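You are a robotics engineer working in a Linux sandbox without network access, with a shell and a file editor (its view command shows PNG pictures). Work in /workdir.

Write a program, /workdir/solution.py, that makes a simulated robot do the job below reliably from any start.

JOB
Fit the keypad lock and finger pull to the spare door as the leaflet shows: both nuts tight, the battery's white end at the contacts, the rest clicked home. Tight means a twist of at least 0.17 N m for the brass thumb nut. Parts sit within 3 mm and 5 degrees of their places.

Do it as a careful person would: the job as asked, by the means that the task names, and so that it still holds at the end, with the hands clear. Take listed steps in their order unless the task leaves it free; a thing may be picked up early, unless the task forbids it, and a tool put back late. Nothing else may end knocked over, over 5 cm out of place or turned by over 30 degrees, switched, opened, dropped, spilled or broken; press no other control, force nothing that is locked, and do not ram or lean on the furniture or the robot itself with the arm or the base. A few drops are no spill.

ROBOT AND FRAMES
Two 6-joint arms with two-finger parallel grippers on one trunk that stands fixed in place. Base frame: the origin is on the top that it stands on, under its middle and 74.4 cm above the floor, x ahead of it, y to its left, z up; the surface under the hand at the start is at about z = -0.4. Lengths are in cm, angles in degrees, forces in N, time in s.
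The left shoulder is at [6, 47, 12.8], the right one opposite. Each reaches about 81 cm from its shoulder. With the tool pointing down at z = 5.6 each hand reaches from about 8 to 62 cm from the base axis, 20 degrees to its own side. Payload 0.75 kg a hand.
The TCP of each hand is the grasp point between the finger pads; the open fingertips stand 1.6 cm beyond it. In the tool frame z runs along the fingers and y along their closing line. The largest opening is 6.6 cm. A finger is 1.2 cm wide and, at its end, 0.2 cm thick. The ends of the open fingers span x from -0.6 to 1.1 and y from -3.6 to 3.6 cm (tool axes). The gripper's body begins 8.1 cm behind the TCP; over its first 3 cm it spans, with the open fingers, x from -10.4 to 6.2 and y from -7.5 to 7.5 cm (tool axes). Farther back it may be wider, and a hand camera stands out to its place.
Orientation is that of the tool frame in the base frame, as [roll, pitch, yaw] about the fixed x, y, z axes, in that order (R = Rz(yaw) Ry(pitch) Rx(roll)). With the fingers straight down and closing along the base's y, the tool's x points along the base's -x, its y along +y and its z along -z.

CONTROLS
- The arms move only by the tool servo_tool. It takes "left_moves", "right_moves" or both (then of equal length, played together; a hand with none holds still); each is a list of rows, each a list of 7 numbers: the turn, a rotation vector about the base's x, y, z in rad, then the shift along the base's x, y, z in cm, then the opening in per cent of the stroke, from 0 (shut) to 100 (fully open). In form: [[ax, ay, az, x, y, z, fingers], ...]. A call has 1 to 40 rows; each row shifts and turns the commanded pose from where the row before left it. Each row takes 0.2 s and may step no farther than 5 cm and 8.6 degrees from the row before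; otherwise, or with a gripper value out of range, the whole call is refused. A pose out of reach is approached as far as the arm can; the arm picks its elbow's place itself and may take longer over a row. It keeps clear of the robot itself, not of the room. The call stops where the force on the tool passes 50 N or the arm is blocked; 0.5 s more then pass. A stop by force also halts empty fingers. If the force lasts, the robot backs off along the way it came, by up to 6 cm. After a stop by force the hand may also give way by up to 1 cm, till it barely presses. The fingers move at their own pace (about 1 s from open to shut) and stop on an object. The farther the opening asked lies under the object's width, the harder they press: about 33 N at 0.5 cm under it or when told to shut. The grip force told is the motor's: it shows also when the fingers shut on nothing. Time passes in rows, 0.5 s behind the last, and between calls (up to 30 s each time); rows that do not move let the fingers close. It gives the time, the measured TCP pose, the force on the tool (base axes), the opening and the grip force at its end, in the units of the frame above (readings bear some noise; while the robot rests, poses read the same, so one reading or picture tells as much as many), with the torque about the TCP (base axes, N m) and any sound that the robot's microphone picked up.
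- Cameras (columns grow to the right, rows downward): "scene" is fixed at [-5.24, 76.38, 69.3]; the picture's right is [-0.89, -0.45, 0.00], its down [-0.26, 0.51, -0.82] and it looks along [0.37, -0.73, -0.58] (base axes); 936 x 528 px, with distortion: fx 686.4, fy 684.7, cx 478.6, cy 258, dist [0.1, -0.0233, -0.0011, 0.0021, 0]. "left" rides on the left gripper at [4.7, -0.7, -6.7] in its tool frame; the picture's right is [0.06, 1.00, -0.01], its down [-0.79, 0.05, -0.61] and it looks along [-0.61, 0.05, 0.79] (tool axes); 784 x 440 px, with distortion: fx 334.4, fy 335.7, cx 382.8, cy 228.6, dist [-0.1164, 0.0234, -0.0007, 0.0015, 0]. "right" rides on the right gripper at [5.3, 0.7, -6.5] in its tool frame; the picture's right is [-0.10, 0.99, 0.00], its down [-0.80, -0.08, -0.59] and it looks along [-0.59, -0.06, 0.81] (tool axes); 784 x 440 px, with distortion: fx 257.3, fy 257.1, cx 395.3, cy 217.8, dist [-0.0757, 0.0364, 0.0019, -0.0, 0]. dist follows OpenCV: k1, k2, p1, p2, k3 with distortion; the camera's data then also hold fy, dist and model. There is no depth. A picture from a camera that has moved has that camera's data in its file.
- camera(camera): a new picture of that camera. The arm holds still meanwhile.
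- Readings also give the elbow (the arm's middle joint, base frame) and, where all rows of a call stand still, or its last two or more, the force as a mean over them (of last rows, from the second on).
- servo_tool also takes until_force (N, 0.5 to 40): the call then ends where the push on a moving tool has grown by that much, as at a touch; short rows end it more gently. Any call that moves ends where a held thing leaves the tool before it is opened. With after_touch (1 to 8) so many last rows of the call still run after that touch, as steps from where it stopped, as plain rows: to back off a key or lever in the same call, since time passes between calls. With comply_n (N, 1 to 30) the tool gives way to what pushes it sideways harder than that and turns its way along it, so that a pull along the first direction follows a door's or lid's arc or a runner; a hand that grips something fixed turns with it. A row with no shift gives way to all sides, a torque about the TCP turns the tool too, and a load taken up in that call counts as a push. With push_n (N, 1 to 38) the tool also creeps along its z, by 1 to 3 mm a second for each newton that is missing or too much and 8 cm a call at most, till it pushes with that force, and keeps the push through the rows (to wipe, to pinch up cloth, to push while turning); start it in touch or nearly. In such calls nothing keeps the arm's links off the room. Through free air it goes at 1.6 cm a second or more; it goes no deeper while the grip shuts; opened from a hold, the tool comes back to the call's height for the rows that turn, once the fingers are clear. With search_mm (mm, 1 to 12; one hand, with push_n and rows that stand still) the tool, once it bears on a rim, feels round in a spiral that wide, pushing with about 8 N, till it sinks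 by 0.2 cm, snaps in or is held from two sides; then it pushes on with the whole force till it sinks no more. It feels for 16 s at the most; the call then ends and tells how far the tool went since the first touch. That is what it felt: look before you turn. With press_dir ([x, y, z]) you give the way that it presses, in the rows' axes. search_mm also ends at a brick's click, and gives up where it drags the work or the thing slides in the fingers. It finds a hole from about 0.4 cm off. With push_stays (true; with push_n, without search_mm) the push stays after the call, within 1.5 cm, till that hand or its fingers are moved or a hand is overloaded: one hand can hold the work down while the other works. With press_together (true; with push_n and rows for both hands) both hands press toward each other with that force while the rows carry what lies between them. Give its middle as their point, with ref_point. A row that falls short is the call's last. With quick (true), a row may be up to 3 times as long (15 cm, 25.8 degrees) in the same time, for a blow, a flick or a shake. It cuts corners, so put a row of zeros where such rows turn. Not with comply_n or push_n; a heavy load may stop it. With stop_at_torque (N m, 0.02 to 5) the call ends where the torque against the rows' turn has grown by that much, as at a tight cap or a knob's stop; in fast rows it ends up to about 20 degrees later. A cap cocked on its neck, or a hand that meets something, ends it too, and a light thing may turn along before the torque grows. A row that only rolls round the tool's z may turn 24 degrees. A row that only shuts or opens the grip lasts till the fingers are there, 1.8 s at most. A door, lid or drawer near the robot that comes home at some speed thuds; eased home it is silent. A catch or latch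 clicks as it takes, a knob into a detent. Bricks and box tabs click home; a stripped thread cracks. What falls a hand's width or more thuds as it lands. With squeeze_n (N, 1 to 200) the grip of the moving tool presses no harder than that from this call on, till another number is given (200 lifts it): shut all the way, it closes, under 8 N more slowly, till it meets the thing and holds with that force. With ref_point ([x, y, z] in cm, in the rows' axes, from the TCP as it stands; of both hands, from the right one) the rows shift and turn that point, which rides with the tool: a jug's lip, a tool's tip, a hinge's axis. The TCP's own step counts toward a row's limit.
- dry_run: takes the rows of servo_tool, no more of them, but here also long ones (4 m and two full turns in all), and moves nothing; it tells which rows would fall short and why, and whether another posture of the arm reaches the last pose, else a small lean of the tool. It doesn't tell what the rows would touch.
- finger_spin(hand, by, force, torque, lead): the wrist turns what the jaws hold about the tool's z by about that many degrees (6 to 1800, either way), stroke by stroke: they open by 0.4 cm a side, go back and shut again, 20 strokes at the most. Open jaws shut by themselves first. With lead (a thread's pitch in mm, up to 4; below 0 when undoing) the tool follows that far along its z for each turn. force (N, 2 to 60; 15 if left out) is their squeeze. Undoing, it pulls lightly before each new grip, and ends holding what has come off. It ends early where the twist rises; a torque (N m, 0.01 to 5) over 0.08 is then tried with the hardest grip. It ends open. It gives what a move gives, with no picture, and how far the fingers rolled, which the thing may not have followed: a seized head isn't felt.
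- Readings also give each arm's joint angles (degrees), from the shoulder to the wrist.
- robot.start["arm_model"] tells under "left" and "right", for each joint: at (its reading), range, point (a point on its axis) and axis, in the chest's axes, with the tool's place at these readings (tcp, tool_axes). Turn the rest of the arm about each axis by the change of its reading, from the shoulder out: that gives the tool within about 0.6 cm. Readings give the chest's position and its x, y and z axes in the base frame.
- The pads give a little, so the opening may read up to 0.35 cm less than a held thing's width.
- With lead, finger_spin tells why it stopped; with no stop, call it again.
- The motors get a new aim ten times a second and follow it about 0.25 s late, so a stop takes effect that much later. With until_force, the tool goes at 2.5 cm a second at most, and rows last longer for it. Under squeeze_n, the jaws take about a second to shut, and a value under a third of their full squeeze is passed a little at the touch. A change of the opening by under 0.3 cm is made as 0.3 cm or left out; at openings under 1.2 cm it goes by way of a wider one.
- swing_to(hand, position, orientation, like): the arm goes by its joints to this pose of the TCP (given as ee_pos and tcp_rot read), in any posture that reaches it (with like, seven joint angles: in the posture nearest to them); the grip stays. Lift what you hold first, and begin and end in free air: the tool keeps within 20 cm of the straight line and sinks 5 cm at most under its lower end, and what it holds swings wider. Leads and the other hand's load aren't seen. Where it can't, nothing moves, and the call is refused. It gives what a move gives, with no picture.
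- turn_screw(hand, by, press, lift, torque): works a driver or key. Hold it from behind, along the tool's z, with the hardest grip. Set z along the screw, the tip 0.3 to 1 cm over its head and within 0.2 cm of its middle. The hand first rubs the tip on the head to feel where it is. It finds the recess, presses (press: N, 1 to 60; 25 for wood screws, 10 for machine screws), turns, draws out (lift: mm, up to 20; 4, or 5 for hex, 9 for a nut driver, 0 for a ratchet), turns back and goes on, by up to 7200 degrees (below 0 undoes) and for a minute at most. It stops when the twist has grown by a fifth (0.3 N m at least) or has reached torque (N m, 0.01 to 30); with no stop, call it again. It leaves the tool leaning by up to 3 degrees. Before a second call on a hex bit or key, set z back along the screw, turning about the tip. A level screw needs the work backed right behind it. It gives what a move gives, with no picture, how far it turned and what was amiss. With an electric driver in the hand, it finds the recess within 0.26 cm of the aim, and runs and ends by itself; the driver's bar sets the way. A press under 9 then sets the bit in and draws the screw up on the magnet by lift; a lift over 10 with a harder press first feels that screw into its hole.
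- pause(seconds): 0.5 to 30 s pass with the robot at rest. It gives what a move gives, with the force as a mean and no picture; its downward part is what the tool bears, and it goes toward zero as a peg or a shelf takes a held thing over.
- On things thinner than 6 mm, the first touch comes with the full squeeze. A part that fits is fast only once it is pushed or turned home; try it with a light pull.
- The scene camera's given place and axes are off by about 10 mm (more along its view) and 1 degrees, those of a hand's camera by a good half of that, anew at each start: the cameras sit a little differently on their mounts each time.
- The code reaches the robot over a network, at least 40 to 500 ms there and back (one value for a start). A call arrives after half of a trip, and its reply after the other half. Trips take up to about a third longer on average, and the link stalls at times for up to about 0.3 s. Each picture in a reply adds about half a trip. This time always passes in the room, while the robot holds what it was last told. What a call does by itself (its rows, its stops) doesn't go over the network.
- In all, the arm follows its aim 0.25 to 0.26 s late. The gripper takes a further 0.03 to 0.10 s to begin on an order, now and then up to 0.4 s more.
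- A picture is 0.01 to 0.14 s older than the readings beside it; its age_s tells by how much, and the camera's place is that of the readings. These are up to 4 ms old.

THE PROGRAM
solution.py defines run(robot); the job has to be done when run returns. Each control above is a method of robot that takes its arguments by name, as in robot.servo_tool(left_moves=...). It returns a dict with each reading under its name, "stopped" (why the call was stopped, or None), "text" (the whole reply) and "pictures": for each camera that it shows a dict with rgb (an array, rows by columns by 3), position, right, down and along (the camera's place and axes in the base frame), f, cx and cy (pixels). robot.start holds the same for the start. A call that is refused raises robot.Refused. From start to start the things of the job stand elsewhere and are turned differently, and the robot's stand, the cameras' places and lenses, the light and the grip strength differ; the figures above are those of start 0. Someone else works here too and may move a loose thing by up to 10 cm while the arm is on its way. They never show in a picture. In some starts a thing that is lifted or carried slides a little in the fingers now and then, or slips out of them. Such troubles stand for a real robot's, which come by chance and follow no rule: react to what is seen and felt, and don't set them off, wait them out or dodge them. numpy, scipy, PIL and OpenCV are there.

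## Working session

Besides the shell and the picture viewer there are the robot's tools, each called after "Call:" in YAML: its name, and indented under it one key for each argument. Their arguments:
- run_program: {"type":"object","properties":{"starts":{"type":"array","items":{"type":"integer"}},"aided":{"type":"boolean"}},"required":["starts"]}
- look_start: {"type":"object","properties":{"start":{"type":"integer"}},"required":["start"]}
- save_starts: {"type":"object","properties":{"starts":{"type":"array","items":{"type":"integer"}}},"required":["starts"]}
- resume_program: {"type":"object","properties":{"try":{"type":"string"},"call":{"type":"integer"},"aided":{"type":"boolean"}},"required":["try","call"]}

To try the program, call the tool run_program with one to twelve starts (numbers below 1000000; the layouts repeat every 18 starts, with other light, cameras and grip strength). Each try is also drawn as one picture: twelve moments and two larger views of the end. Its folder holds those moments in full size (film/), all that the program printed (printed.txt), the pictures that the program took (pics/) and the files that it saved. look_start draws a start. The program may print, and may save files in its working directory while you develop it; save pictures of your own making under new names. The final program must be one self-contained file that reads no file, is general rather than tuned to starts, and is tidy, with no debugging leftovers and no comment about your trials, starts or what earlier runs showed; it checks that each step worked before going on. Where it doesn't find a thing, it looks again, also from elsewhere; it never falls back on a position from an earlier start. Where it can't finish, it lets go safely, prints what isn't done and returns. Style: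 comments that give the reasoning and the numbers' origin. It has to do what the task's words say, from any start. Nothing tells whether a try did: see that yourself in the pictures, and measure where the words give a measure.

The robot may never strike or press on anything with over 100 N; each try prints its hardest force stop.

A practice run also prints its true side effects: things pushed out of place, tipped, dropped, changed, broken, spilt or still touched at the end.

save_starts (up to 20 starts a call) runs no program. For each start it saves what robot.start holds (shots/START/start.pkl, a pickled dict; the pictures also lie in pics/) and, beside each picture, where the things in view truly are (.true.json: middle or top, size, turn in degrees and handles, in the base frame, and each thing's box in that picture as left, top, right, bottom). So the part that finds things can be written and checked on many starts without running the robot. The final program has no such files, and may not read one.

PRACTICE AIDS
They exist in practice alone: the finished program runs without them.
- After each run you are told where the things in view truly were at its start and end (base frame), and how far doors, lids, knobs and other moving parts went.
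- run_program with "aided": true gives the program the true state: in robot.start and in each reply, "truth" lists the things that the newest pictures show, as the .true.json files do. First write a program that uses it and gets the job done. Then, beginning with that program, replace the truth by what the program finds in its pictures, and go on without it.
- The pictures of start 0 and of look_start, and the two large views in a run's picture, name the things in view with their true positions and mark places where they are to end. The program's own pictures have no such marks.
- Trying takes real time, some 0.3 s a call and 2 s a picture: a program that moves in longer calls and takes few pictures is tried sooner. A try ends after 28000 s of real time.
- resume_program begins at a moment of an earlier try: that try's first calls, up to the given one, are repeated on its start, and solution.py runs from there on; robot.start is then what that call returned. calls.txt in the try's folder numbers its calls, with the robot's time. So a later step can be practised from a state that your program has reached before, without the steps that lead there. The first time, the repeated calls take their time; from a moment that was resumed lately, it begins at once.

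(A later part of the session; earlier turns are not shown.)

View /workdir/dev/m.jpg

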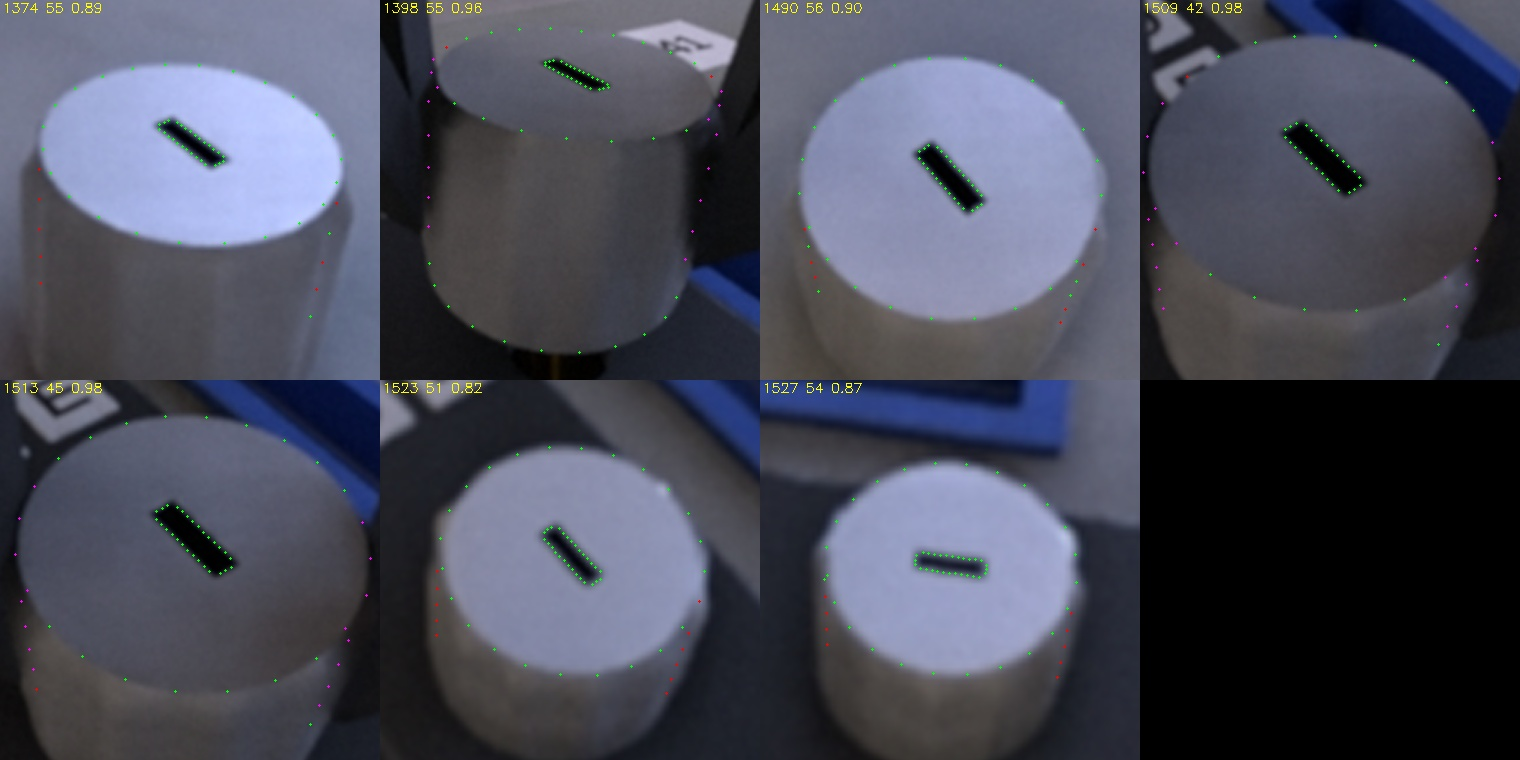

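```bash
cd /workdir && ls && wc -l src/*.py && cat src/a_geom.py && cat src/b_shapes.py
```

```text
dev
pics
runs
shots
solution.py
src
start0
  140 src/a_geom.py
  280 src/b_shapes.py
  222 src/c_vision.py
  218 src/d_world.py
  199 src/e_motion.py
  144 src/f_plan.py
  346 src/g_hands.py
  330 src/h_job.py
 1879 total
import re
from functools import lru_cache, partial
from itertools import accumulate, product
from typing import NamedTuple

import cv2
import numpy as np
from scipy.linalg import block_diag
from scipy.ndimage import gaussian_filter1d
from scipy.spatial.transform import Rotation

# ------------------------------------------------------------------------------------------
# Poses: 4 x 4 matrices in cm. A small change of pose is a twist (turn in rad, shift in cm).
# ------------------------------------------------------------------------------------------

DEG = np.pi / 180
UP = np.array([0.0, 0.0, 1.0])


def rot(vector):
    return cv2.Rodrigues(np.asarray(vector, float))[0]


def rotvec(matrix):
    return Rotation.from_matrix(matrix).as_rotvec()


def pose(rotation, position):
    out = np.eye(4)
    out[:3, :3], out[:3, 3] = rotation, position
    return out


def at(x=0.0, y=0.0, z=0.0, yaw=0.0):
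    """A level pose."""
    c, s = np.cos(yaw), np.sin(yaw)
    return np.array([[c, -s, 0, x], [s, c, 0, y], [0, 0, 1, z], [0, 0, 0, 1.0]])


def inv(T):
    return pose(T[:3, :3].T, -T[:3, :3].T @ T[:3, 3])


def place(T, points):
    return np.asarray(points) @ T[:3, :3].T + T[:3, 3]


def yaw_of(T):
    return np.arctan2(T[1, 0], T[0, 0])


def tilt_of(T):
    return np.arccos(np.clip(T[2, 2], -1, 1))


def wrap(angle, period=2 * np.pi):
    return (angle + period / 2) % period - period / 2


def from_twist(twist):
    return pose(rot(twist[:3]), twist[3:6])


def to_twist(T):
    return np.r_[rotvec(T[:3, :3]), T[:3, 3]]


def adjoint(T):
    """Takes a twist given in the frame T into the frame that T is given in."""
    out = np.zeros((6, 6))
    out[:3, :3] = out[3:, 3:] = T[:3, :3]
    x, y, z = T[:3, 3]
    out[3:, :3] = np.array([[0, -z, y], [z, 0, -x], [-y, x, 0]]) @ T[:3, :3]
    return out


def norm(vectors):
    return np.linalg.norm(vectors, axis=-1)


def unit(vectors):
    return vectors / np.maximum(norm(vectors), 1e-9)[..., None]


# ------------------------------------------------------------------------------------------
# The arm. The lengths are those of robot.start["arm_model"], with its fixed third joint left
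# out: waist, shoulder, elbow, forearm roll, wrist pitch, wrist roll.
# ------------------------------------------------------------------------------------------

SIDE = {"left": 1, "right": -1}
SHOULDER = {hand: np.array([6.0, 47.0 * side, 12.8]) for hand, side in SIDE.items()}
UPPER_ARM = np.array([5.955, 0.0, 30.0])
FOREARM, HAND = 30.0, 19.97
JOINT_LOW = np.array([-175, -104, 2, -175, -105, -175]) * DEG
JOINT_HIGH = np.array([175, 70, 178, 175, 126, 175]) * DEG
FLANGE_TO_TOOL = np.array([[0, 0, 1], [0, 1, 0], [-1, 0, 0.0]])
DOWN = pose(np.diag([-1.0, 1, -1]), [0, 0, 0])  # fingers down, the camera looking along +x


def forward(hand, q):
    """The tool's pose, the six joint axes and a point on each axis."""
    side = SIDE[hand]
    waist = rot([0, 0, -side * q[0]])
    upper = waist @ rot([0, q[1], 0])
    fore = upper @ rot([0, q[2] - np.pi / 2, 0]) @ rot([-side * q[3], 0, 0])
    flange = fore @ rot([0, q[4], 0]) @ rot([-side * q[5], 0, 0])
    shoulder = SHOULDER[hand]
    elbow = shoulder + upper @ UPPER_ARM
    wrist = elbow + FOREARM * fore[:, 0]
    axes = np.array([-side * UP, waist[:, 1], waist[:, 1],
                     -side * fore[:, 0], fore[:, 1], -side * flange[:, 0]])
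    points = np.array([shoulder, shoulder, elbow, wrist, wrist, wrist])
    return pose(flange @ FLANGE_TO_TOOL, wrist + HAND * flange[:, 0]), axes, points


def jacobian(hand, q):
    """The tool's twist, in its own frame, for a turn of each joint."""
    tool, axes, points = forward(hand, q)
    R = tool[:3, :3]
    return np.hstack([axes @ R, np.cross(axes, tool[:3, 3] - points) @ R]).T


def inverse(hand, tool):
    """Joint angles with the elbow up and the wrist bent down; None beyond the arm's length."""
    side = SIDE[hand]
    reach = tool[:3, 3] - HAND * tool[:3, 2] - SHOULDER[hand]
    upper, span = norm(UPPER_ARM), norm(reach)
    if not 1.0 < span < upper + FOREARM:
        return None
    heading = np.arctan2(reach[1], reach[0])
    crook = np.arctan2(UPPER_ARM[0], UPPER_ARM[2])
    shoulder = (np.arctan2(norm(reach[:2]), reach[2]) - crook
                - np.arccos((upper**2 + span**2 - FOREARM**2) / (2 * upper * span)))
    elbow = np.pi + crook - np.arccos((upper**2 + FOREARM**2 - span**2) / (2 * upper * FOREARM))
    fore = rot([0, 0, heading]) @ rot([0, shoulder + elbow - np.pi / 2, 0])
    M = fore.T @ tool[:3, :3] @ FLANGE_TO_TOOL.T
    return np.array([-side * heading, shoulder, elbow, -side * np.arctan2(M[1, 0], -M[2, 0]),
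                     np.arccos(np.clip(M[0, 0], -1, 1)), -side * np.arctan2(M[0, 1], M[0, 2])])


# ------------------------------------------------------------------------------------------
# Shapes. Every thing is a few upright convex prisms. Its edges are rows of
# [point (3), tangent (3), outward direction (3), shade, length, stretch]: the picture is more
# of that shade inside the edge than outside, and a stretch is one straight side or one circle.
# ------------------------------------------------------------------------------------------

DARK, LIGHT, BLUE, BRASS, RED, GREEN, ANY = range(7)
# Mixes of red, green and blue. Those of the colours are nought on greys, so shadows drop out.
SHADES = np.array([[-1 / 3] * 3, [1 / 3] * 3, [-1, 0, 1], [0.5, 0.5, -1], [1, -1, 0],
                   [-0.8, 1, -0.2], [0, 0, 0]], np.float32)


def rect(length, width, x=0.0, y=0.0):
    return np.array([[1, -1], [1, 1], [-1, 1], [-1, -1]]) * [length / 2, width / 2] + [x, y]


def disc(diameter, x=0.0, y=0.0, sides=24):
    """A polygon whose sides touch the circle."""
    angles = (np.arange(sides) + 0.5) * 2 * np.pi / sides
    return np.c_[np.cos(angles), np.sin(angles)] * diameter / 2 / np.cos(np.pi / sides) + [x, y]


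def walls(polygon):
    """The sides of an anticlockwise polygon and their outward normals."""
    sides = np.roll(polygon, -1, axis=0) - polygon
    return sides, unit(sides[:, ::-1] * [1, -1])


def line(start, end, outward, shade, step=0.3):
    start, end = np.asarray(start, float), np.asarray(end, float)
    length = norm(end - start)
    count = max(1, int(length / step + 0.437))
    rows = np.empty((count, 12))
    rows[:, :3] = start + np.outer((np.arange(count) + 1) / (count + 1), end - start)
    rows[:, 3:] = *((end - start) / length), *outward, shade, length / (count + 1), 0
    rows[0, 11] = 1
    return rows


def rim(polygon, height, shade, step=0.3, keep=None):
    """The edges round a polygon; each side may lie at a height of its own."""
    sides, normals = walls(polygon)
    heights = np.broadcast_to(height, len(polygon))
    keep = np.ones(len(polygon), bool) if keep is None else np.asarray(keep, bool)
    if len(polygon) > 8:
        zeros = np.zeros(len(polygon))
        rows = np.c_[polygon + sides / 2, heights, unit(sides), zeros, normals, zeros,
                     zeros + shade, norm(sides), zeros][keep]
        rows[::6, 11] = 1
        return rows
    return np.vstack([np.empty((0, 12))] + [
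        line([*corner, z], [*(corner + side), z], [*normal, 0], shade, step)
        for corner, side, normal, z, kept in zip(polygon, sides, normals, heights, keep) if kept])


def facing(polygon, eye):
    return ((eye[:2] - polygon) * walls(polygon)[1]).sum(1) > 0


def silhouette(polygon, low, high, eye, shade, step=0.3, foot=True):
    """The outline of a prism: the edges between a face that is seen and one that is not."""
    front = facing(polygon, eye)
    normals = walls(polygon)[1]
    rows = [rim(polygon, high, shade, step, front != (eye[2] > high)),
            rim(polygon, low, shade, step, foot & (front != (eye[2] < low)))]
    rows[0][:, 8], rows[1][:, 8] = 1, -1
    for i in np.flatnonzero(front != np.roll(front, 1)):
        outward = [*(normals[i] + normals[i - 1]), 0]
        rows.append(line([*polygon[i], low], [*polygon[i], high], outward, shade, step))
    return np.vstack(rows)


def floor_seen(polygon, low, high, eye, shade):
    """The outline of what shows of a pit's floor: near walls by their top, far ones by the foot."""
    near = facing(polygon, eye)
    rows = rim(polygon, np.where(near, high, low), shade)
    rays = rows[:, :3] - eye
    normals = walls(polygon)[1]
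    keep = np.ones(len(rows), bool)
    for z in (low, high):
        hits = eye[:2] + rays[:, :2] * ((z - eye[2]) / rays[:, 2:])
        keep &= (hits @ normals.T - (polygon * normals).sum(1)).max(1) < 0.01
    return rows[keep]


def hidden(points, eye, solids, margin=-0.03):
    """Which points lie behind one of the prisms (polygon, low, high), grown by the margin."""
    out = np.zeros(len(points), bool)
    for polygon, low, high in solids:
        normals = walls(polygon)[1]
        faces = np.vstack([np.c_[normals, np.zeros(len(normals))], UP, -UP])
        room = np.r_[(polygon * normals).sum(1), high, -low] + margin - faces @ eye
        rate = (points - eye) @ faces.T + 1e-12
        crossing = room / rate
        enter = np.where(rate < 0, crossing, 0).max(1)
        leave = np.where(rate > 0, crossing, 1).min(1)
        out |= np.maximum(enter, 0) < np.minimum(leave, 1)
    return out


# The sizes below are the kit's, measured from many close pictures. A part's frame has its origin
# in the middle of its underside and x along its length, toward the end that goes away from the
# robot on the leaflet. Of each: solids; face, the height of its most telling edges; period, the
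# turn after which it looks the same; cell, the grain in cm at which it is sought.


class Door:
    """The origin is the middle of the slot, on the top face; the lock goes on the +y side."""
    name, face, period, cell = "door", 0.0, 2 * np.pi, 0.5
    HEIGHT, THICK, LOCK_Y, STUD_X, STUD_TOP = 3.8, 1.8, 7.5, 6.6, 2.2
    leaf, slot, label = rect(36, 37, 0, -5.02), rect(9.36, 2.36), rect(5.24, 7.44, 10, -11.5)
    clamps = [(rect(2.4, 3.78, x, 14.61), 0, 0.3) for x in (-13, 13)]
    blocks = [(rect(2.4, 2.9, x, 15.05), -3.8, 0) for x in (-13, 13)]
    battens = [(rect(3.6, 44, x, -5), -3.8, -1.8) for x in (-13, 13)]
    hinges = [(rect(5, 0.6, x, -23.85), -1.3, -0.3) for x in (-12, 12)]
    studs = [(rect(0.5, 0.5, x, 7.5), 0, 2.2) for x in (-STUD_X, STUD_X)]
    solids = [(leaf, -THICK, 0)] + clamps + blocks + battens + hinges + studs

    def edges(self, eye):
        rows = [rim(self.slot, 0, DARK, 0.4), rim(self.label, 0, LIGHT, 0.5),
                rim(self.leaf, -0.06, ANY, 1.2)]
        rows += [rim(top, high, DARK, 0.5, ~facing(top, eye)) for top, _, high in self.clamps]
        rows = np.vstack(rows)
        return rows[~hidden(rows[:, :3], eye, self.clamps + self.blocks)]


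class Pull:
    name, face, period, cell = "finger pull", 2.0, np.pi, 0.25
    flange, body = (rect(10.16, 3.15), 1.55, 1.97), (rect(9.3, 2.2), 0, 1.55)
    solids = [flange, body]

    def edges(self, eye):
        rows = np.vstack([silhouette(*self.flange, eye, BLUE), silhouette(*self.body, eye, BLUE),
                          rim(rect(8.62, 1.78), 2.0, DARK)])
        return rows[~hidden(rows[:, :3], eye, self.solids)]


class Plate:
    name, face, period, cell = "lock plate", 1.3, 2 * np.pi, 0.2
    TOP, FRAME_X, SPINDLE_X = 1.0, 1.81, -3.41
    body, frame = (rect(16.8, 5.04), 0, TOP), (rect(5.55, 3.34, FRAME_X), TOP, 1.59)
    contacts = (rect(0.3, 2.1, 4.42), TOP, 2.4)
    spindle = (rect(0.68, 0.68, SPINDLE_X), TOP, 4.38)
    solids = [(rect(17.4, 5.6), 0, 0.3), body, frame, contacts, spindle]

    def edges(self, eye):
        rows = np.vstack([silhouette(*self.frame, eye, DARK), silhouette(*self.spindle, eye, BRASS),
                          floor_seen(rect(4.98, 2.77, self.FRAME_X), *self.frame[1:], eye, LIGHT),
                          rim(self.body[0], self.TOP, ANY, 0.7)]
                         + [rim(disc(0.75, side * Door.STUD_X, 0, 12), self.TOP, DARK)
                            for side in (-1, 1)])
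        return rows[~hidden(rows[:, :3], eye, [self.body, self.contacts, self.spindle])]


class Nut:
    name, face, period, cell = "thumb nut", 1.3, 0.0, 0.15
    solids = [(disc(2.5), 0, 1.4)]
    knurl = (disc(2.42, sides=37), 0.25, 1.33)

    def edges(self, eye):
        hole = rim(disc(0.65), 1.4 if eye[2] > 0.7 else 0, DARK)
        return np.vstack([silhouette(*self.knurl, eye, BRASS), hole])


class Battery:
    """A green block with a white band on top at its +x end, and two terminals beyond that."""
    name, face, period, cell = "battery", 1.75, 2 * np.pi, 0.2
    BAND = 0.8
    body = (rect(4.45, 2.6, -0.175), 0, 1.75)
    solids = [body]
    marks = np.vstack([rim(rect(1.1, 2.5, 1.5), 1.75, LIGHT, 0.15, (1, 1, 0, 1)),
                       line([BAND, -1.2, 1.75], [BAND, 1.2, 1.75], [1, 0, 0], GREEN)])

    def edges(self, eye):
        rows = silhouette(*self.body, eye, GREEN, 0.2)
        if eye[2] < self.face:
            return rows
        green = rows[:, 0] < np.where(rows[:, 2] > 1.7, self.BAND, 2.0)
        return np.vstack([rows[green], self.marks])


class Cover:
    name, face, period, cell = "keypad cover", 3.0, 2 * np.pi, 0.25
    TOP = 2.9
    body = (rect(17.4, 5.56), 0, TOP)
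    solids = [body]
    marks = np.vstack([rim(rect(1.45, 1.23, 1.3 + 1.867 * i, 1.564 * j), 3.04, LIGHT, 0.7)
                       for i in range(4) for j in (-1, 0, 1)]
                      + [rim(disc(1.35, Plate.SPINDLE_X), TOP, ANY)])

    def edges(self, eye):
        rows = silhouette(*self.body, eye, DARK, 0.4)
        return np.vstack([self.marks, rows]) if eye[2] > self.TOP else rows


class Knob:
    """The keyway runs along x; the underside has the square hole for the spindle."""
    name, face, period, cell = "knob", 2.5, np.pi, 0.1
    solids = [(disc(3.1), 0, 2.5)]

    def edges(self, eye):
        end, hole = (2.5, rect(0.87, 0.24)) if eye[2] > 1.25 else (0, rect(0.8, 0.8))
        # Seen from above, the shiny side mirrors the bench, so that the foot does not show.
        aside = eye[2] < norm(eye[:2])
        return np.vstack([silhouette(*self.solids[0], eye, ANY, 0.5, foot=aside),
                          rim(disc(3.04), end, ANY, keep=facing(disc(3.04), eye)),
                          rim(hole, end, DARK, 0.08)])


class Key:
    """Only its red bow shows, in the stand as in the knob."""
    name, face, period, cell = "key", 3.0, np.pi, 0.15
    bow, blade = (rect(2.3, 0.55), 1.77, 3.85), (rect(0.8, 0.2), 0, 1.77)
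    solids = [bow, blade]

    def edges(self, eye):
        return silhouette(*self.bow, eye, RED, 0.15)


class Stand:
    name, face, period, cell = "key stand", 1.8, np.pi / 2, 0.2
    KEY_FOOT = 0.7
    solids = [(rect(4.4, 4.4), 0, 1.8)]

    def edges(self, eye):
        return silhouette(*self.solids[0], eye, BRASS)


@lru_cache
def shape_points(shape):
    return np.vstack([rim(polygon, z, ANY, 0.7)[:, :3] for polygon, low, high in shape.solids
                      for z in (low + 0.05, high - 0.05)]
                     + [np.c_[polygon, np.full(len(polygon), (low + high) / 2)]
                        for polygon, low, high in shape.solids if len(polygon) == 4])


def radius_of(shape):
    return max(norm(polygon).max() for polygon, _, _ in shape.solids)


class Tipped:
    """A shape that leans or lies on another face, in a level frame under its middle."""
    period = 2 * np.pi

    def __init__(self, shape, rotation):
        points = shape_points(shape) @ rotation.T
        low, size = points.min(0), np.ptp(points, axis=0)
        self.shape, self.inner = shape, pose(rotation, -low - size * [0.5, 0.5, 0])
        self.solids = [(rect(*size[:2]), 0, size[2])]
        self.face, self.cell = 0.6 * size[2], shape.cell

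    def edges(self, eye):
        rows = self.shape.edges(place(inv(self.inner), eye))
        turn = self.inner[:3, :3].T
        return np.c_[place(self.inner, rows[:, :3]), rows[:, 3:6] @ turn, rows[:, 6:9] @ turn,
                     rows[:, 9:]]


DOOR, PULL, PLATE, NUT, BATTERY = Door(), Pull(), Plate(), Nut(), Battery()
COVER, KNOB, KEY, STAND = Cover(), Knob(), Key(), Stand()

TIP = 1.58  # the fingertips' z in the tool frame
# Corners of one finger: x, y outward from its pad, z.
FINGER = np.array([[-0.15, -0.02, 1.6], [0.9, -0.02, 1.6], [-0.15, 0.3, 1.6], [0.9, 0.3, 1.6],
                   [1.4, 0.2, -0.9], [1.4, 1.5, -0.9], [-1.7, 0.4, -2.4], [-1.7, 2.0, -2.4],
                   [2.1, 0.6, -4], [2.1, 3.8, -4], [-3.6, 0.9, -8], [-3.6, 3.8, -8]])


def finger_edges(width):
    rows = []
    for side in (1, -1):
        tip_a, tip_b, back, flank, front = (
            np.array([[-0.13, -0.01, 1.55], [0.85, 0, 1.57], [-1.59, 0.396, -2.4],
                      [0.85, 0.172, 1.57], [1.33, 1.271, -0.9]]) + [0, width / 2, 0]) * [1, side, 1]
        rows += [line(tip_a, tip_b, [0, -side, 1], DARK, 0.12),
                 line(tip_a, back, [-1, -side, 0], DARK, 0.2),
                 line(flank, front, [1, 0, 0], DARK, 0.2)]
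    return np.vstack(rows)
```

```bash
cd /workdir && cat src/c_vision.py
```

```text
# ------------------------------------------------------------------------------------------
# Pictures: seeking a shape by the directions of its edges, and fitting it to a part of a pixel.
# ------------------------------------------------------------------------------------------

FAINT = 0.008  # the least edge, as a share of the picture's middle brightness for each pixel


class View:
    """One picture of a hand's camera, with the arm's readings at that moment."""

    def __init__(self, hand, picture, joints, width, holding=()):
        self.hand, self.joints, self.width, self.lens = hand, joints, width, picture
        self.holding = holding  # (shape, its pose in the tool's frame), if any
        image = np.asarray(picture["rgb"], np.float32)
        # The upper part is mostly bench or door, both grey: it sets brightness and colour cast.
        self.image = image / np.maximum(np.median(image[:200:3, ::3], axis=(0, 1)), 30)
        self.clear = np.zeros(image.shape[:2], np.uint8)
        self.clear[4:-4, 4:-4] = 1

    def project(self, points):
        lens = self.lens
        depth = np.maximum(points[..., 2], 0.1)
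        x, y = points[..., 0] / depth, points[..., 1] / depth
        k1, k2, p1, p2, k3 = lens.get("dist", np.zeros(5))
        r = np.minimum(x * x + y * y, 5)
        gain = 1 + r * (k1 + r * (k2 + r * k3))
        u = (x * gain + 2 * p1 * x * y + p2 * (r + 2 * x * x)) * lens["f"] + lens["cx"]
        v = (y * gain + p1 * (r + 2 * y * y) + 2 * p2 * x * y) * lens.get("fy", lens["f"])
        return np.stack([u, v + lens["cy"]], -1)

    def blot(self, mask, corners):
        """Clears from the mask what a convex body covers (its corners in the camera's frame)."""
        points = np.vstack([(corners + share * (corners[:, None] - corners)).reshape(-1, 3)
                            for share in (0.25, 0.5)] + [corners])
        points = points[points[:, 2] > 0.5]
        if len(points):
            pixels = np.clip(self.project(points), -2e4, 2e4).astype(np.int32)
            cv2.fillConvexPoly(mask, cv2.convexHull(pixels), 0)
            cv2.polylines(mask, [cv2.convexHull(pixels)], True, 0, 5)

    def blot_fingers(self, mount):
        for side in (1, -1):
            corners = (FINGER + [0, self.width / 2, 0]) * [1, side, 1]
            self.blot(self.clear, place(inv(mount), corners))

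    def shows(self, pixels):
        columns, rows = np.clip(pixels, 0, np.array(self.clear.shape[::-1]) - 1).astype(int).T
        return self.clear[rows, columns] > 0

    def edge_offsets(self, pixels, normals, spans, shades, reach):
        """How far along each normal the picture's edge lies, and how strong it is."""
        steps = np.arange(-reach - 2, reach + 2.01, 0.5)
        grid = (pixels[:, None, None] + normals[:, None, None] * steps[:, None, None]
                + spans[:, None, None] * np.linspace(-0.4, 0.4, 5)[:, None])
        grid = grid.reshape(len(pixels), -1, 2).astype(np.float32)
        cuts = cv2.remap(self.image, grid, None, cv2.INTER_CUBIC, borderMode=cv2.BORDER_REPLICATE)
        cuts = cuts.reshape(len(pixels), len(steps), 5, 3).mean(2)
        fall = -2 * gaussian_filter1d(cuts, 1.5, axis=1, order=1, mode="nearest")
        fall = np.where((shades == ANY)[:, None], norm(fall) / np.sqrt(3),
                        np.einsum("ndc,nc->nd", fall, SHADES[shades]))
        peak = (fall >= np.roll(fall, 1, 1)) & (fall >= np.roll(fall, -1, 1)) & (abs(steps) <= reach)
        best = np.clip(np.argmax(peak * fall / (1 + (steps / reach)**2), 1), 1, len(steps) - 2)
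        each = np.arange(len(pixels))
        before, top, after = fall[each, best - 1], fall[each, best], fall[each, best + 1]
        offsets = steps[best] + 0.25 * (before - after) / np.minimum(before - 2 * top + after, -1e-9)
        strengths = top * peak[each, best]
        return np.where(strengths > FAINT, offsets, 0), np.where(strengths > FAINT, strengths, 0)

    def equations(self, T, rows, reach):
        """Weighted rows [slope to T's twist, offset] of the edges in view, and which agree."""
        stretch = np.cumsum(rows[:, 11]).astype(int)
        shown = self.shows(self.project(place(T, rows[:, :3])))
        if not shown.any():
            return np.zeros((0, 7)), np.zeros(0, bool)
        rows, stretch = rows[shown], stretch[shown]
        points = place(T, rows[:, :3])
        pixels = self.project(points)
        slopes = np.stack([self.project(points + 0.01 * axis) - pixels for axis in T[:3, :3].T], 2)
        slopes /= 0.01
        tangents = np.einsum("nij,nj->ni", slopes, rows[:, 3:6])
        normals = unit(tangents[:, ::-1] * [1, -1])
        normals *= np.sign(np.einsum("ni,nij,nj->n", normals, slopes, rows[:, 6:9]))[:, None]
        offsets, strengths = self.edge_offsets(pixels, normals, tangents * rows[:, 10:11],
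                                               rows[:, 9].astype(int), reach)
        slopes = np.einsum("ni,nij->nj", normals, slopes)
        # Besides the grain of each edge (0.4 px), a whole stretch may be off together: by blur
        # (0.2 px) and by rounded edges and the error of the size (0.015 cm). So most of what a
        # stretch has in common is taken out, and its direction keeps the full weight.
        bias = np.hypot(0.2, 0.015 * norm(slopes))
        weights = np.minimum(1, strengths / (4 * FAINT)) / 0.4**2
        weights /= 1 + offsets**2 / (bias**2 + (reach / 4)**2)
        table = np.c_[np.cross(rows[:, :3], slopes), slopes, offsets]
        mates = (stretch[:, None] == stretch) * (weights + 1e-9)
        total = mates.sum(1)
        table -= mates @ table * ((1 - (1 + total * bias**2)**-0.5) / total)[:, None]
        table *= np.sqrt(weights)[:, None]
        return table, (strengths > 0) & (abs(offsets) < 0.3 + 2 * bias)


class Fit:
    """The pose, in a camera's frame, at which a shape's edges lie best on some pictures.

    shots: for each picture its view, that camera's frame as seen in it, and edges(eye). doubt: how
    far each part of the twist may be from the start. Afterwards root @ twist - target is the
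    misfit, in sigmas, that the pictures alone give a pose near this one; share is the part of the
    edges in view that agree, and count their number.
    """

    def __init__(self, shots, start, doubt, reaches):
        self.pose = start
        prior = np.diag(1 / np.asarray(doubt, float))
        for reach in reaches:
            seen = [frame @ self.pose for _, frame, _ in shots]
            tables, agree = zip(*[view.equations(T, edges(inv(T)[:3, 3]), reach)
                                  for (view, _, edges), T in zip(shots, seen)])
            table = np.linalg.qr(np.vstack(tables + (np.zeros((7, 7)),)), mode="r")[:6]
            self.root = table[:, :6]
            pull_back = prior @ to_twist(inv(self.pose) @ start)
            step = np.linalg.lstsq(np.vstack([self.root, prior]), np.r_[table[:, 6], pull_back],
                                   rcond=None)[0]
            self.pose = self.pose @ from_twist(step)
            self.target = table[:, 6] - self.root @ step
        agree = np.concatenate(agree)
        self.count, self.share = int(agree.sum()), float(agree.sum() / max(len(agree), 1))
        self.merit = self.count * self.share**3


def find_mount(views, stated):
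    """The camera's pose on the tool, from the fingers: its stated place may be 2 cm off."""
    steps = np.arange(-3, 3.1, 0.2)
    shifts = np.stack(np.meshgrid(steps, steps, steps), -1).reshape(-1, 1, 3)
    scores = -0.5 * len(views) * norm(shifts[:, 0])
    for view in views:
        rows = finger_edges(view.width)[::2]
        grey = cv2.GaussianBlur(view.image.mean(2), (0, 0), 2)
        outward = unit(rows[:, 6:9]) * 0.2
        for sign in (1, -1):
            points = place(inv(stated), rows[:, :3] + sign * outward) - shifts @ stated[:3, :3]
            shade = cv2.remap(grey, view.project(points).astype(np.float32), None, cv2.INTER_LINEAR,
                              borderMode=cv2.BORDER_REPLICATE)
            scores = scores + sign * np.minimum(shade, 1).sum(1)
    start = inv(at(*shifts[scores.argmax(), 0]) @ stated)
    shots = [(view, np.eye(4), lambda _, width=view.width: finger_edges(width)) for view in views]
    return Fit(shots, start, [0.4 * DEG] * 3 + [0.5] * 3, (16, 12, 12, 8, 8, 4, 3, 2, 2))


class PlanView:
    """A picture laid out on a level plane, with how strongly each cell is an edge of each kind."""
    WAYS = 16

    def __init__(self, view, mask, camera, height, low, high, cell):
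        self.eye, self.height, self.low, self.cell = camera[:3, 3], height, low, cell
        x, y = np.mgrid[low[0]:high[0]:cell, low[1]:high[1]:cell].astype(np.float32)
        points = place(inv(camera).astype(np.float32), np.stack([x, y, 0 * x + height], -1))
        pixels = view.project(points).astype(np.float32)
        blur = max(0.6, 0.5 * cell * view.lens["f"] / max(self.eye[2] - height, 5))
        image = cv2.remap(cv2.GaussianBlur(view.image, (0, 0), blur), pixels, None, cv2.INTER_LINEAR)
        self.shown = cv2.erode(cv2.remap(mask, pixels, None, cv2.INTER_NEAREST), None)
        self.slopes = [cv2.Sobel(image, -1, 0, 1) / -8, cv2.Sobel(image, -1, 1, 0) / -8]
        self.falls, self.maps = {}, {}

    def response(self, shade, way):
        if shade not in self.falls:
            x, y = (slope @ SHADES[LIGHT if shade == ANY else shade] for slope in self.slopes)
            size = np.hypot(x, y) + 1e-6
            self.falls[shade] = x / size, y / size, size / (size + (0.02 if shade == ANY else 0.04))
        if (shade, way) not in self.maps:
            x, y, strength = self.falls[shade]
            angle = way * 2 * np.pi / self.WAYS
            along = x * float(np.cos(angle)) + y * float(np.sin(angle))
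            along = abs(along) if shade == ANY else np.maximum(along, 0)
            sharp = along * along * along * strength
            # A cell's leeway; and what cannot be seen counts a little more than bare bench.
            self.maps[shade, way] = np.where(self.shown, 0.3 * sharp + 0.7 * cv2.dilate(sharp, None),
                                             np.float32(0.15))
        return self.maps[shade, way]

    def match(self, shape, T, cells):
        """The best score of the shape within so many cells of the pose T, and the pose there."""
        rows = shape.edges(place(inv(T), self.eye))
        rows = rows[::1 + len(rows) // 90]
        rays = [place(T, rows[:, :3] + 0.01 * step) - self.eye
                for step in (0, rows[:, 3:6], rows[:, 6:9])]
        points, ahead, out = (self.eye[:2] + ray[:, :2] * (self.height - self.eye[2]) / ray[:, 2:]
                              for ray in rays)
        normals = (ahead - points)[:, ::-1] * [1, -1]
        normals *= np.sign((normals * (out - points)).sum(1))[:, None]
        ways = np.round(np.arctan2(normals[:, 1], normals[:, 0]) * self.WAYS / (2 * np.pi))
        corners = np.round((points - self.low) / self.cell).astype(int) - cells
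        size = 2 * cells + 1
        total = np.zeros((size, size), np.float32)
        for (i, j), shade, way in zip(corners.tolist(), rows[:, 9].astype(int).tolist(),
                                      (ways.astype(int) % self.WAYS).tolist()):
            window = self.response(shade, way)[max(i, 0):i + size, max(j, 0):j + size]
            if window.shape == total.shape:
                total += window
        best = np.array(np.unravel_index(total.argmax(), total.shape))
        return total.max() / len(rows), at(*(best - cells) * self.cell) @ T


def seek(view, mask, camera, shape, centre, radius, spread=np.pi):
    """Likely (score, pose) of a shape round a level pose, the best first."""
    size = radius_of(shape)
    margin = radius + size + 4
    plan = PlanView(view, mask, camera, centre[2, 3] + shape.face, centre[:2, 3] - margin,
                    centre[:2, 3] + margin, shape.cell)
    spread = min(spread, shape.period / 2)
    turns = int(2 * spread * size / (3 * shape.cell)) + 1
    yaws = ((np.arange(turns) + 0.5) / turns * 2 - 1) * spread
    # A thing looks the same only while it is seen from much the same side: so go tile by tile.
    tiles = int(np.ceil(radius / (0.2 * (camera[2, 3] - centre[2, 3]))))
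    middles = ((np.arange(tiles) + 0.5) / tiles * 2 - 1) * radius
    cells = int(radius / tiles / shape.cell) + 1
    found = []
    for T in (at(x, y) @ centre for x in middles for y in middles):
        i, j = ((T[:2, 3] - plan.low) / shape.cell).astype(int)
        steep = norm(T[:2, 3] - camera[:2, 3]) < 2 * (camera[2, 3] - centre[2, 3])
        if steep and plan.shown[i - cells:i + cells, j - cells:j + cells].any():
            found += [plan.match(shape, T @ at(yaw=yaw), cells) for yaw in yaws]
    return sorted(found, key=lambda item: -item[0])
```

```bash
cd /workdir && cat src/d_world.py
```

```text
# ------------------------------------------------------------------------------------------
# The world. The hands are not where the motors read them, by up to 6 degrees. But the error
# repeats: it is that of arms whose links are each set a little askew. So one least-squares fit
# to all pictures so far finds those errors together with the places of the things.
# ------------------------------------------------------------------------------------------

LINK_DOUBT = np.array([[0.5 * DEG] * 3 + [0.2] * 3] * 6 + [[0.3 * DEG] * 3 + [0.1] * 3])
LINK_DOUBT[range(1, 7), (2, 1, 1, 0, 1, 2)] = 3 * DEG  # about each joint's own axis
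LINK_DOUBT = LINK_DOUBT.ravel()
VIEW_DOUBT = np.array([0.05 * DEG] * 3 + [0.015] * 3)  # what such a model leaves unexplained
NEAR_REACHES = (8, 6, 4, 3, 2, 2)  # how far, in pixels, edges are sought in each round of a fit
WIDE_REACHES = (16, 12, 12) + NEAR_REACHES


class Spot:
    """Where a shape stands: x, y, z and yaw on a parent spot, and how far each may be off."""

    def __init__(self, shape, parent, guess, doubt):
        self.shape, self.parent = shape, parent
        self.guess, self.doubt = np.array(guess, float), np.array(doubt, float)
        self.value = self.guess.copy()
        self.tilt = np.eye(4)

    @property
    def level(self):
        return self.parent.pose @ at(*self.value) if self.parent else at(*self.value)

    @property
    def pose(self):
        return self.level @ self.tilt


class World:
    def __init__(self):
        self.mounts = {}
        self.errors = {hand: np.zeros(42) for hand in SIDE}
        self.bench = Spot(None, None, [0, 0, -0.4, 0], [1e-3, 1e-3, 1, 1e-5])
        self.door = None
        self.spots = [self.bench]  # all that ever were, for their pictures still tell of the arms
        self.present = []
        self.lost = {}  # the shapes that have to be sought, and where each was last
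        self.sightings = []
        self.covariance = np.diag(self.doubts()**2)

    def doubts(self):
        return np.concatenate([LINK_DOUBT, LINK_DOUBT] + [spot.doubt for spot in self.spots])

    def add(self, shape, parent, T, doubt=(2, 2, 0.02, 0.5)):
        local = inv(parent.pose) @ T
        doubt = [*doubt[:3], doubt[3] if shape.period else 1e-4]
        spot = Spot(shape, parent, [*local[:3, 3], yaw_of(local)], doubt)
        spot.tilt = inv(spot.level) @ T
        self.spots.append(spot)
        self.present.append(spot)
        self.covariance = block_diag(self.covariance, np.diag(spot.doubt**2))
        return spot

    def remove(self, spot):
        self.present = [other for other in self.present if other is not spot]

    def frames(self, hand, q):
        """The true frames of the arm's foot and six links; the last is the tool's."""
        side = SIDE[hand]
        links = [at(*SHOULDER[hand]), at(yaw=-side * q[0]), pose(rot([0, q[1], 0]), 0),
                 pose(rot([0, q[2] - np.pi / 2, 0]), UPPER_ARM),
                 pose(rot([-side * q[3], 0, 0]), [FOREARM, 0, 0]), pose(rot([0, q[4], 0]), 0),
                 pose(rot([-side * q[5], 0, 0]) @ FLANGE_TO_TOOL, [HAND, 0, 0])]
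        errors = self.errors[hand].reshape(7, 6)
        return list(accumulate((link @ from_twist(e) for link, e in zip(links, errors)), np.matmul))

    def tool(self, hand, q):
        return self.frames(hand, q)[-1]

    def camera(self, view):
        return self.tool(view.hand, view.joints) @ self.mounts[view.hand]

    def joints(self, hand, tool):
        """The joint readings at which the tool is truly at this pose; None if out of reach."""
        nominal = tool
        for _ in range(2):
            q = inverse(hand, nominal)
            if q is None:
                return None
            nominal = tool @ inv(self.tool(hand, q)) @ nominal
        for _ in range(4):
            miss = to_twist(inv(self.tool(hand, q)) @ tool)
            q = q + np.clip(np.linalg.lstsq(jacobian(hand, q), miss, rcond=1e-4)[0], -0.2, 0.2)
        return q if norm(miss[3:]) < 0.1 and all(q > JOINT_LOW) and all(q < JOINT_HIGH) else None

    def slopes(self, hand, frames, spot):
        """How the spot's pose, as that hand's camera sees it, changes with all the unknowns."""
        out = np.zeros((6, len(self.covariance)))
        back = inv(spot.pose)
        first = 0 if hand == "left" else 42
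        out[:, first:first + 42] = -np.hstack([adjoint(back @ frame) for frame in frames])
        while spot:
            first = 84 + 4 * self.spots.index(spot)
            out[:, first:first + 4] = adjoint(
                back @ spot.level @ at(yaw=-spot.value[3]))[:, [3, 4, 5, 2]]
            spot = spot.parent
        return out

    def solve(self, latest, rounds=2, robust=True):
        """Fits everything; pictures from postures like that of the latest view count most."""
        for _ in range(rounds):
            offsets = np.concatenate([self.errors["left"], self.errors["right"]]
                                     + [spot.value - spot.guess for spot in self.spots])
            normal, slope = np.diag(self.doubts()**-2), offsets / self.doubts()**2
            known = {}
            for hand, joints, spot, fit in self.sightings:
                if id(joints) not in known:
                    known[id(joints)] = self.frames(hand, joints)
                frames = known[id(joints)]
                in_tool = inv(frames[-1]) @ spot.pose
                misfit = fit.root @ to_twist(inv(self.mounts[hand] @ fit.pose) @ in_tool) - fit.target
                unlike = min(norm(joints - latest.joints), 1) if hand == latest.hand else 1
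                blur = fit.root @ adjoint(inv(in_tool)) * VIEW_DOUBT * (1 + 3 * unlike)
                weight = np.linalg.inv(np.eye(6) + blur @ blur.T)
                if robust:  # a false sighting must not drag the rest along
                    weight /= 1 + misfit @ weight @ misfit / 16
                rows = fit.root @ self.slopes(hand, frames, spot)
                used = np.flatnonzero(rows.any(0))
                rows = rows[:, used]
                normal[np.ix_(used, used)] += rows.T @ weight @ rows
                slope[used] += rows.T @ weight @ misfit
            self.covariance = np.linalg.inv(normal)
            step = self.covariance @ slope
            self.errors["left"] -= step[:42]
            self.errors["right"] -= step[42:84]
            for spot, change in zip(self.spots, step[84:].reshape(-1, 4)):
                spot.value -= change

    def fit(self, views, shape, T, doubt, reaches=NEAR_REACHES, own=None):
        """Fits a shape that is expected at T, leaving out the edges that other things hide."""
        def edges(view, eye):
            others = [(spot.shape, spot.pose) for spot in self.present if spot is not own]
            others += [(held, self.tool(view.hand, view.joints) @ grip)
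                       for held, grip in view.holding if held is not own]
            rows = shape.edges(eye)
            for other, where in others:
                shift = inv(where) @ T
                # What a thing stands on or in touches its edges and must not count as hiding them.
                margin = -0.1 if other is DOOR or shift[2, 3] > 0.25 else 0.12
                rows = rows[~hidden(place(shift, rows[:, :3]), place(shift, eye), other.solids, margin)]
            return rows

        camera = self.camera(views[0])
        shots = [(view, inv(self.camera(view)) @ camera, partial(edges, view)) for view in views]
        turns = [1, 1, 1 if shape.period else 1e-4, 1, 1, 1]
        fit = Fit(shots, inv(camera) @ T, np.multiply(doubt, turns), reaches)
        fit.root = fit.root * turns
        return fit

    def sight(self, view, spot, reaches=NEAR_REACHES):
        """Fits a spot's shape in a view, with as much freedom as there is doubt about it."""
        slopes = self.slopes(view.hand, self.frames(view.hand, view.joints), spot)
        doubt = np.sqrt(np.diag(slopes @ self.covariance @ slopes.T)) + 5 * VIEW_DOUBT
        return self.fit([view], spot.shape, spot.pose, doubt, reaches, spot)

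    def record(self, view, spot, fit):
        self.sightings.append((view.hand, view.joints, spot, fit))

    def seek(self, view, shape, centre, radius, spread=np.pi, ignore=()):
        """Likely poses of a shape, looking past the fingers and the things already known."""
        camera, mask = self.camera(view), view.clear.copy()
        for spot in self.present:
            for polygon, low, high in spot.shape.solids:
                if spot not in ignore and spot.pose[2, 3] + high > centre[2, 3] + 0.5:
                    heights = (high,) if spot is self.door else (low, high)
                    corners = [[*xy, z] for xy in polygon[::1 + len(polygon) // 9] for z in heights]
                    view.blot(mask, place(inv(camera) @ spot.pose, corners))
        return seek(view, mask, camera, shape, centre, radius, spread)

    def find_door(self, views):
        """Finds the door, and by it the arms' errors. True if both hands have seen it well."""
        ahead = self.bench.pose @ at(34, 0, Door.HEIGHT)  # where both arms can work
        best = {}
        for view in views:
            for _, T in self.seek(view, DOOR, ahead, 16, 30 * DEG)[:1]:
                fit = self.fit([view], DOOR, T, [4 * DEG] * 3 + [2] * 3, WIDE_REACHES)
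                if fit.share > 0.8 and fit.merit > best.get(view.hand, [40])[0]:
                    best[view.hand] = fit.merit, view, T, fit
        if len(best) < 2:
            return False
        self.door = self.add(DOOR, self.bench, best["left"][2], (5, 5, 0.05, 0.3))
        for _, view, _, fit in best.values():
            self.record(view, self.door, fit)
        self.solve(view, 4, robust=False)
        for hand, (_, first, _, _) in best.items():
            rest = [view for view in views if view.hand == hand and view is not first]
            for view in sorted(rest, key=lambda view: norm(view.joints - first.joints)):
                fit = self.sight(view, self.door, WIDE_REACHES)
                if fit.share > 0.75 and fit.count > 30:
                    self.record(view, self.door, fit)
                    self.solve(view, robust=False)
        return True

    def candidates(self, shape, views, centre, radius, ignore=()):
        """(support, pose) of the places where the views agree on a shape, the best first."""
        found = [self.seek(view, shape, centre, radius, ignore=ignore)[:40] for view in views]
        found = [each for each in found if each]
        if not found:
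            return []
        poses = [T for each in found for _, T in each]
        places = np.array([[*T[:2, 3], yaw_of(T)] for T in poses])
        support = np.array([0.01 * score for each in found for score, _ in each])
        for each in found:
            apart = places[:, None] - [[*T[:2, 3], yaw_of(T)] for _, T in each]
            turn = wrap(apart[..., 2], shape.period) if shape.period else 0
            alike = np.exp(-(norm(apart[..., :2]) / 1.2)**2 - (turn / 0.6)**2)
            support += (alike * [max(score - 0.25, 0)**2 for score, _ in each]).max(1)
        out = []
        for i in np.argsort(-support):
            if all(norm(places[i, :2] - T[:2, 3]) > 1.2 for _, T in out):
                out.append((np.sqrt(support[i]), poses[i]))
        return out
```

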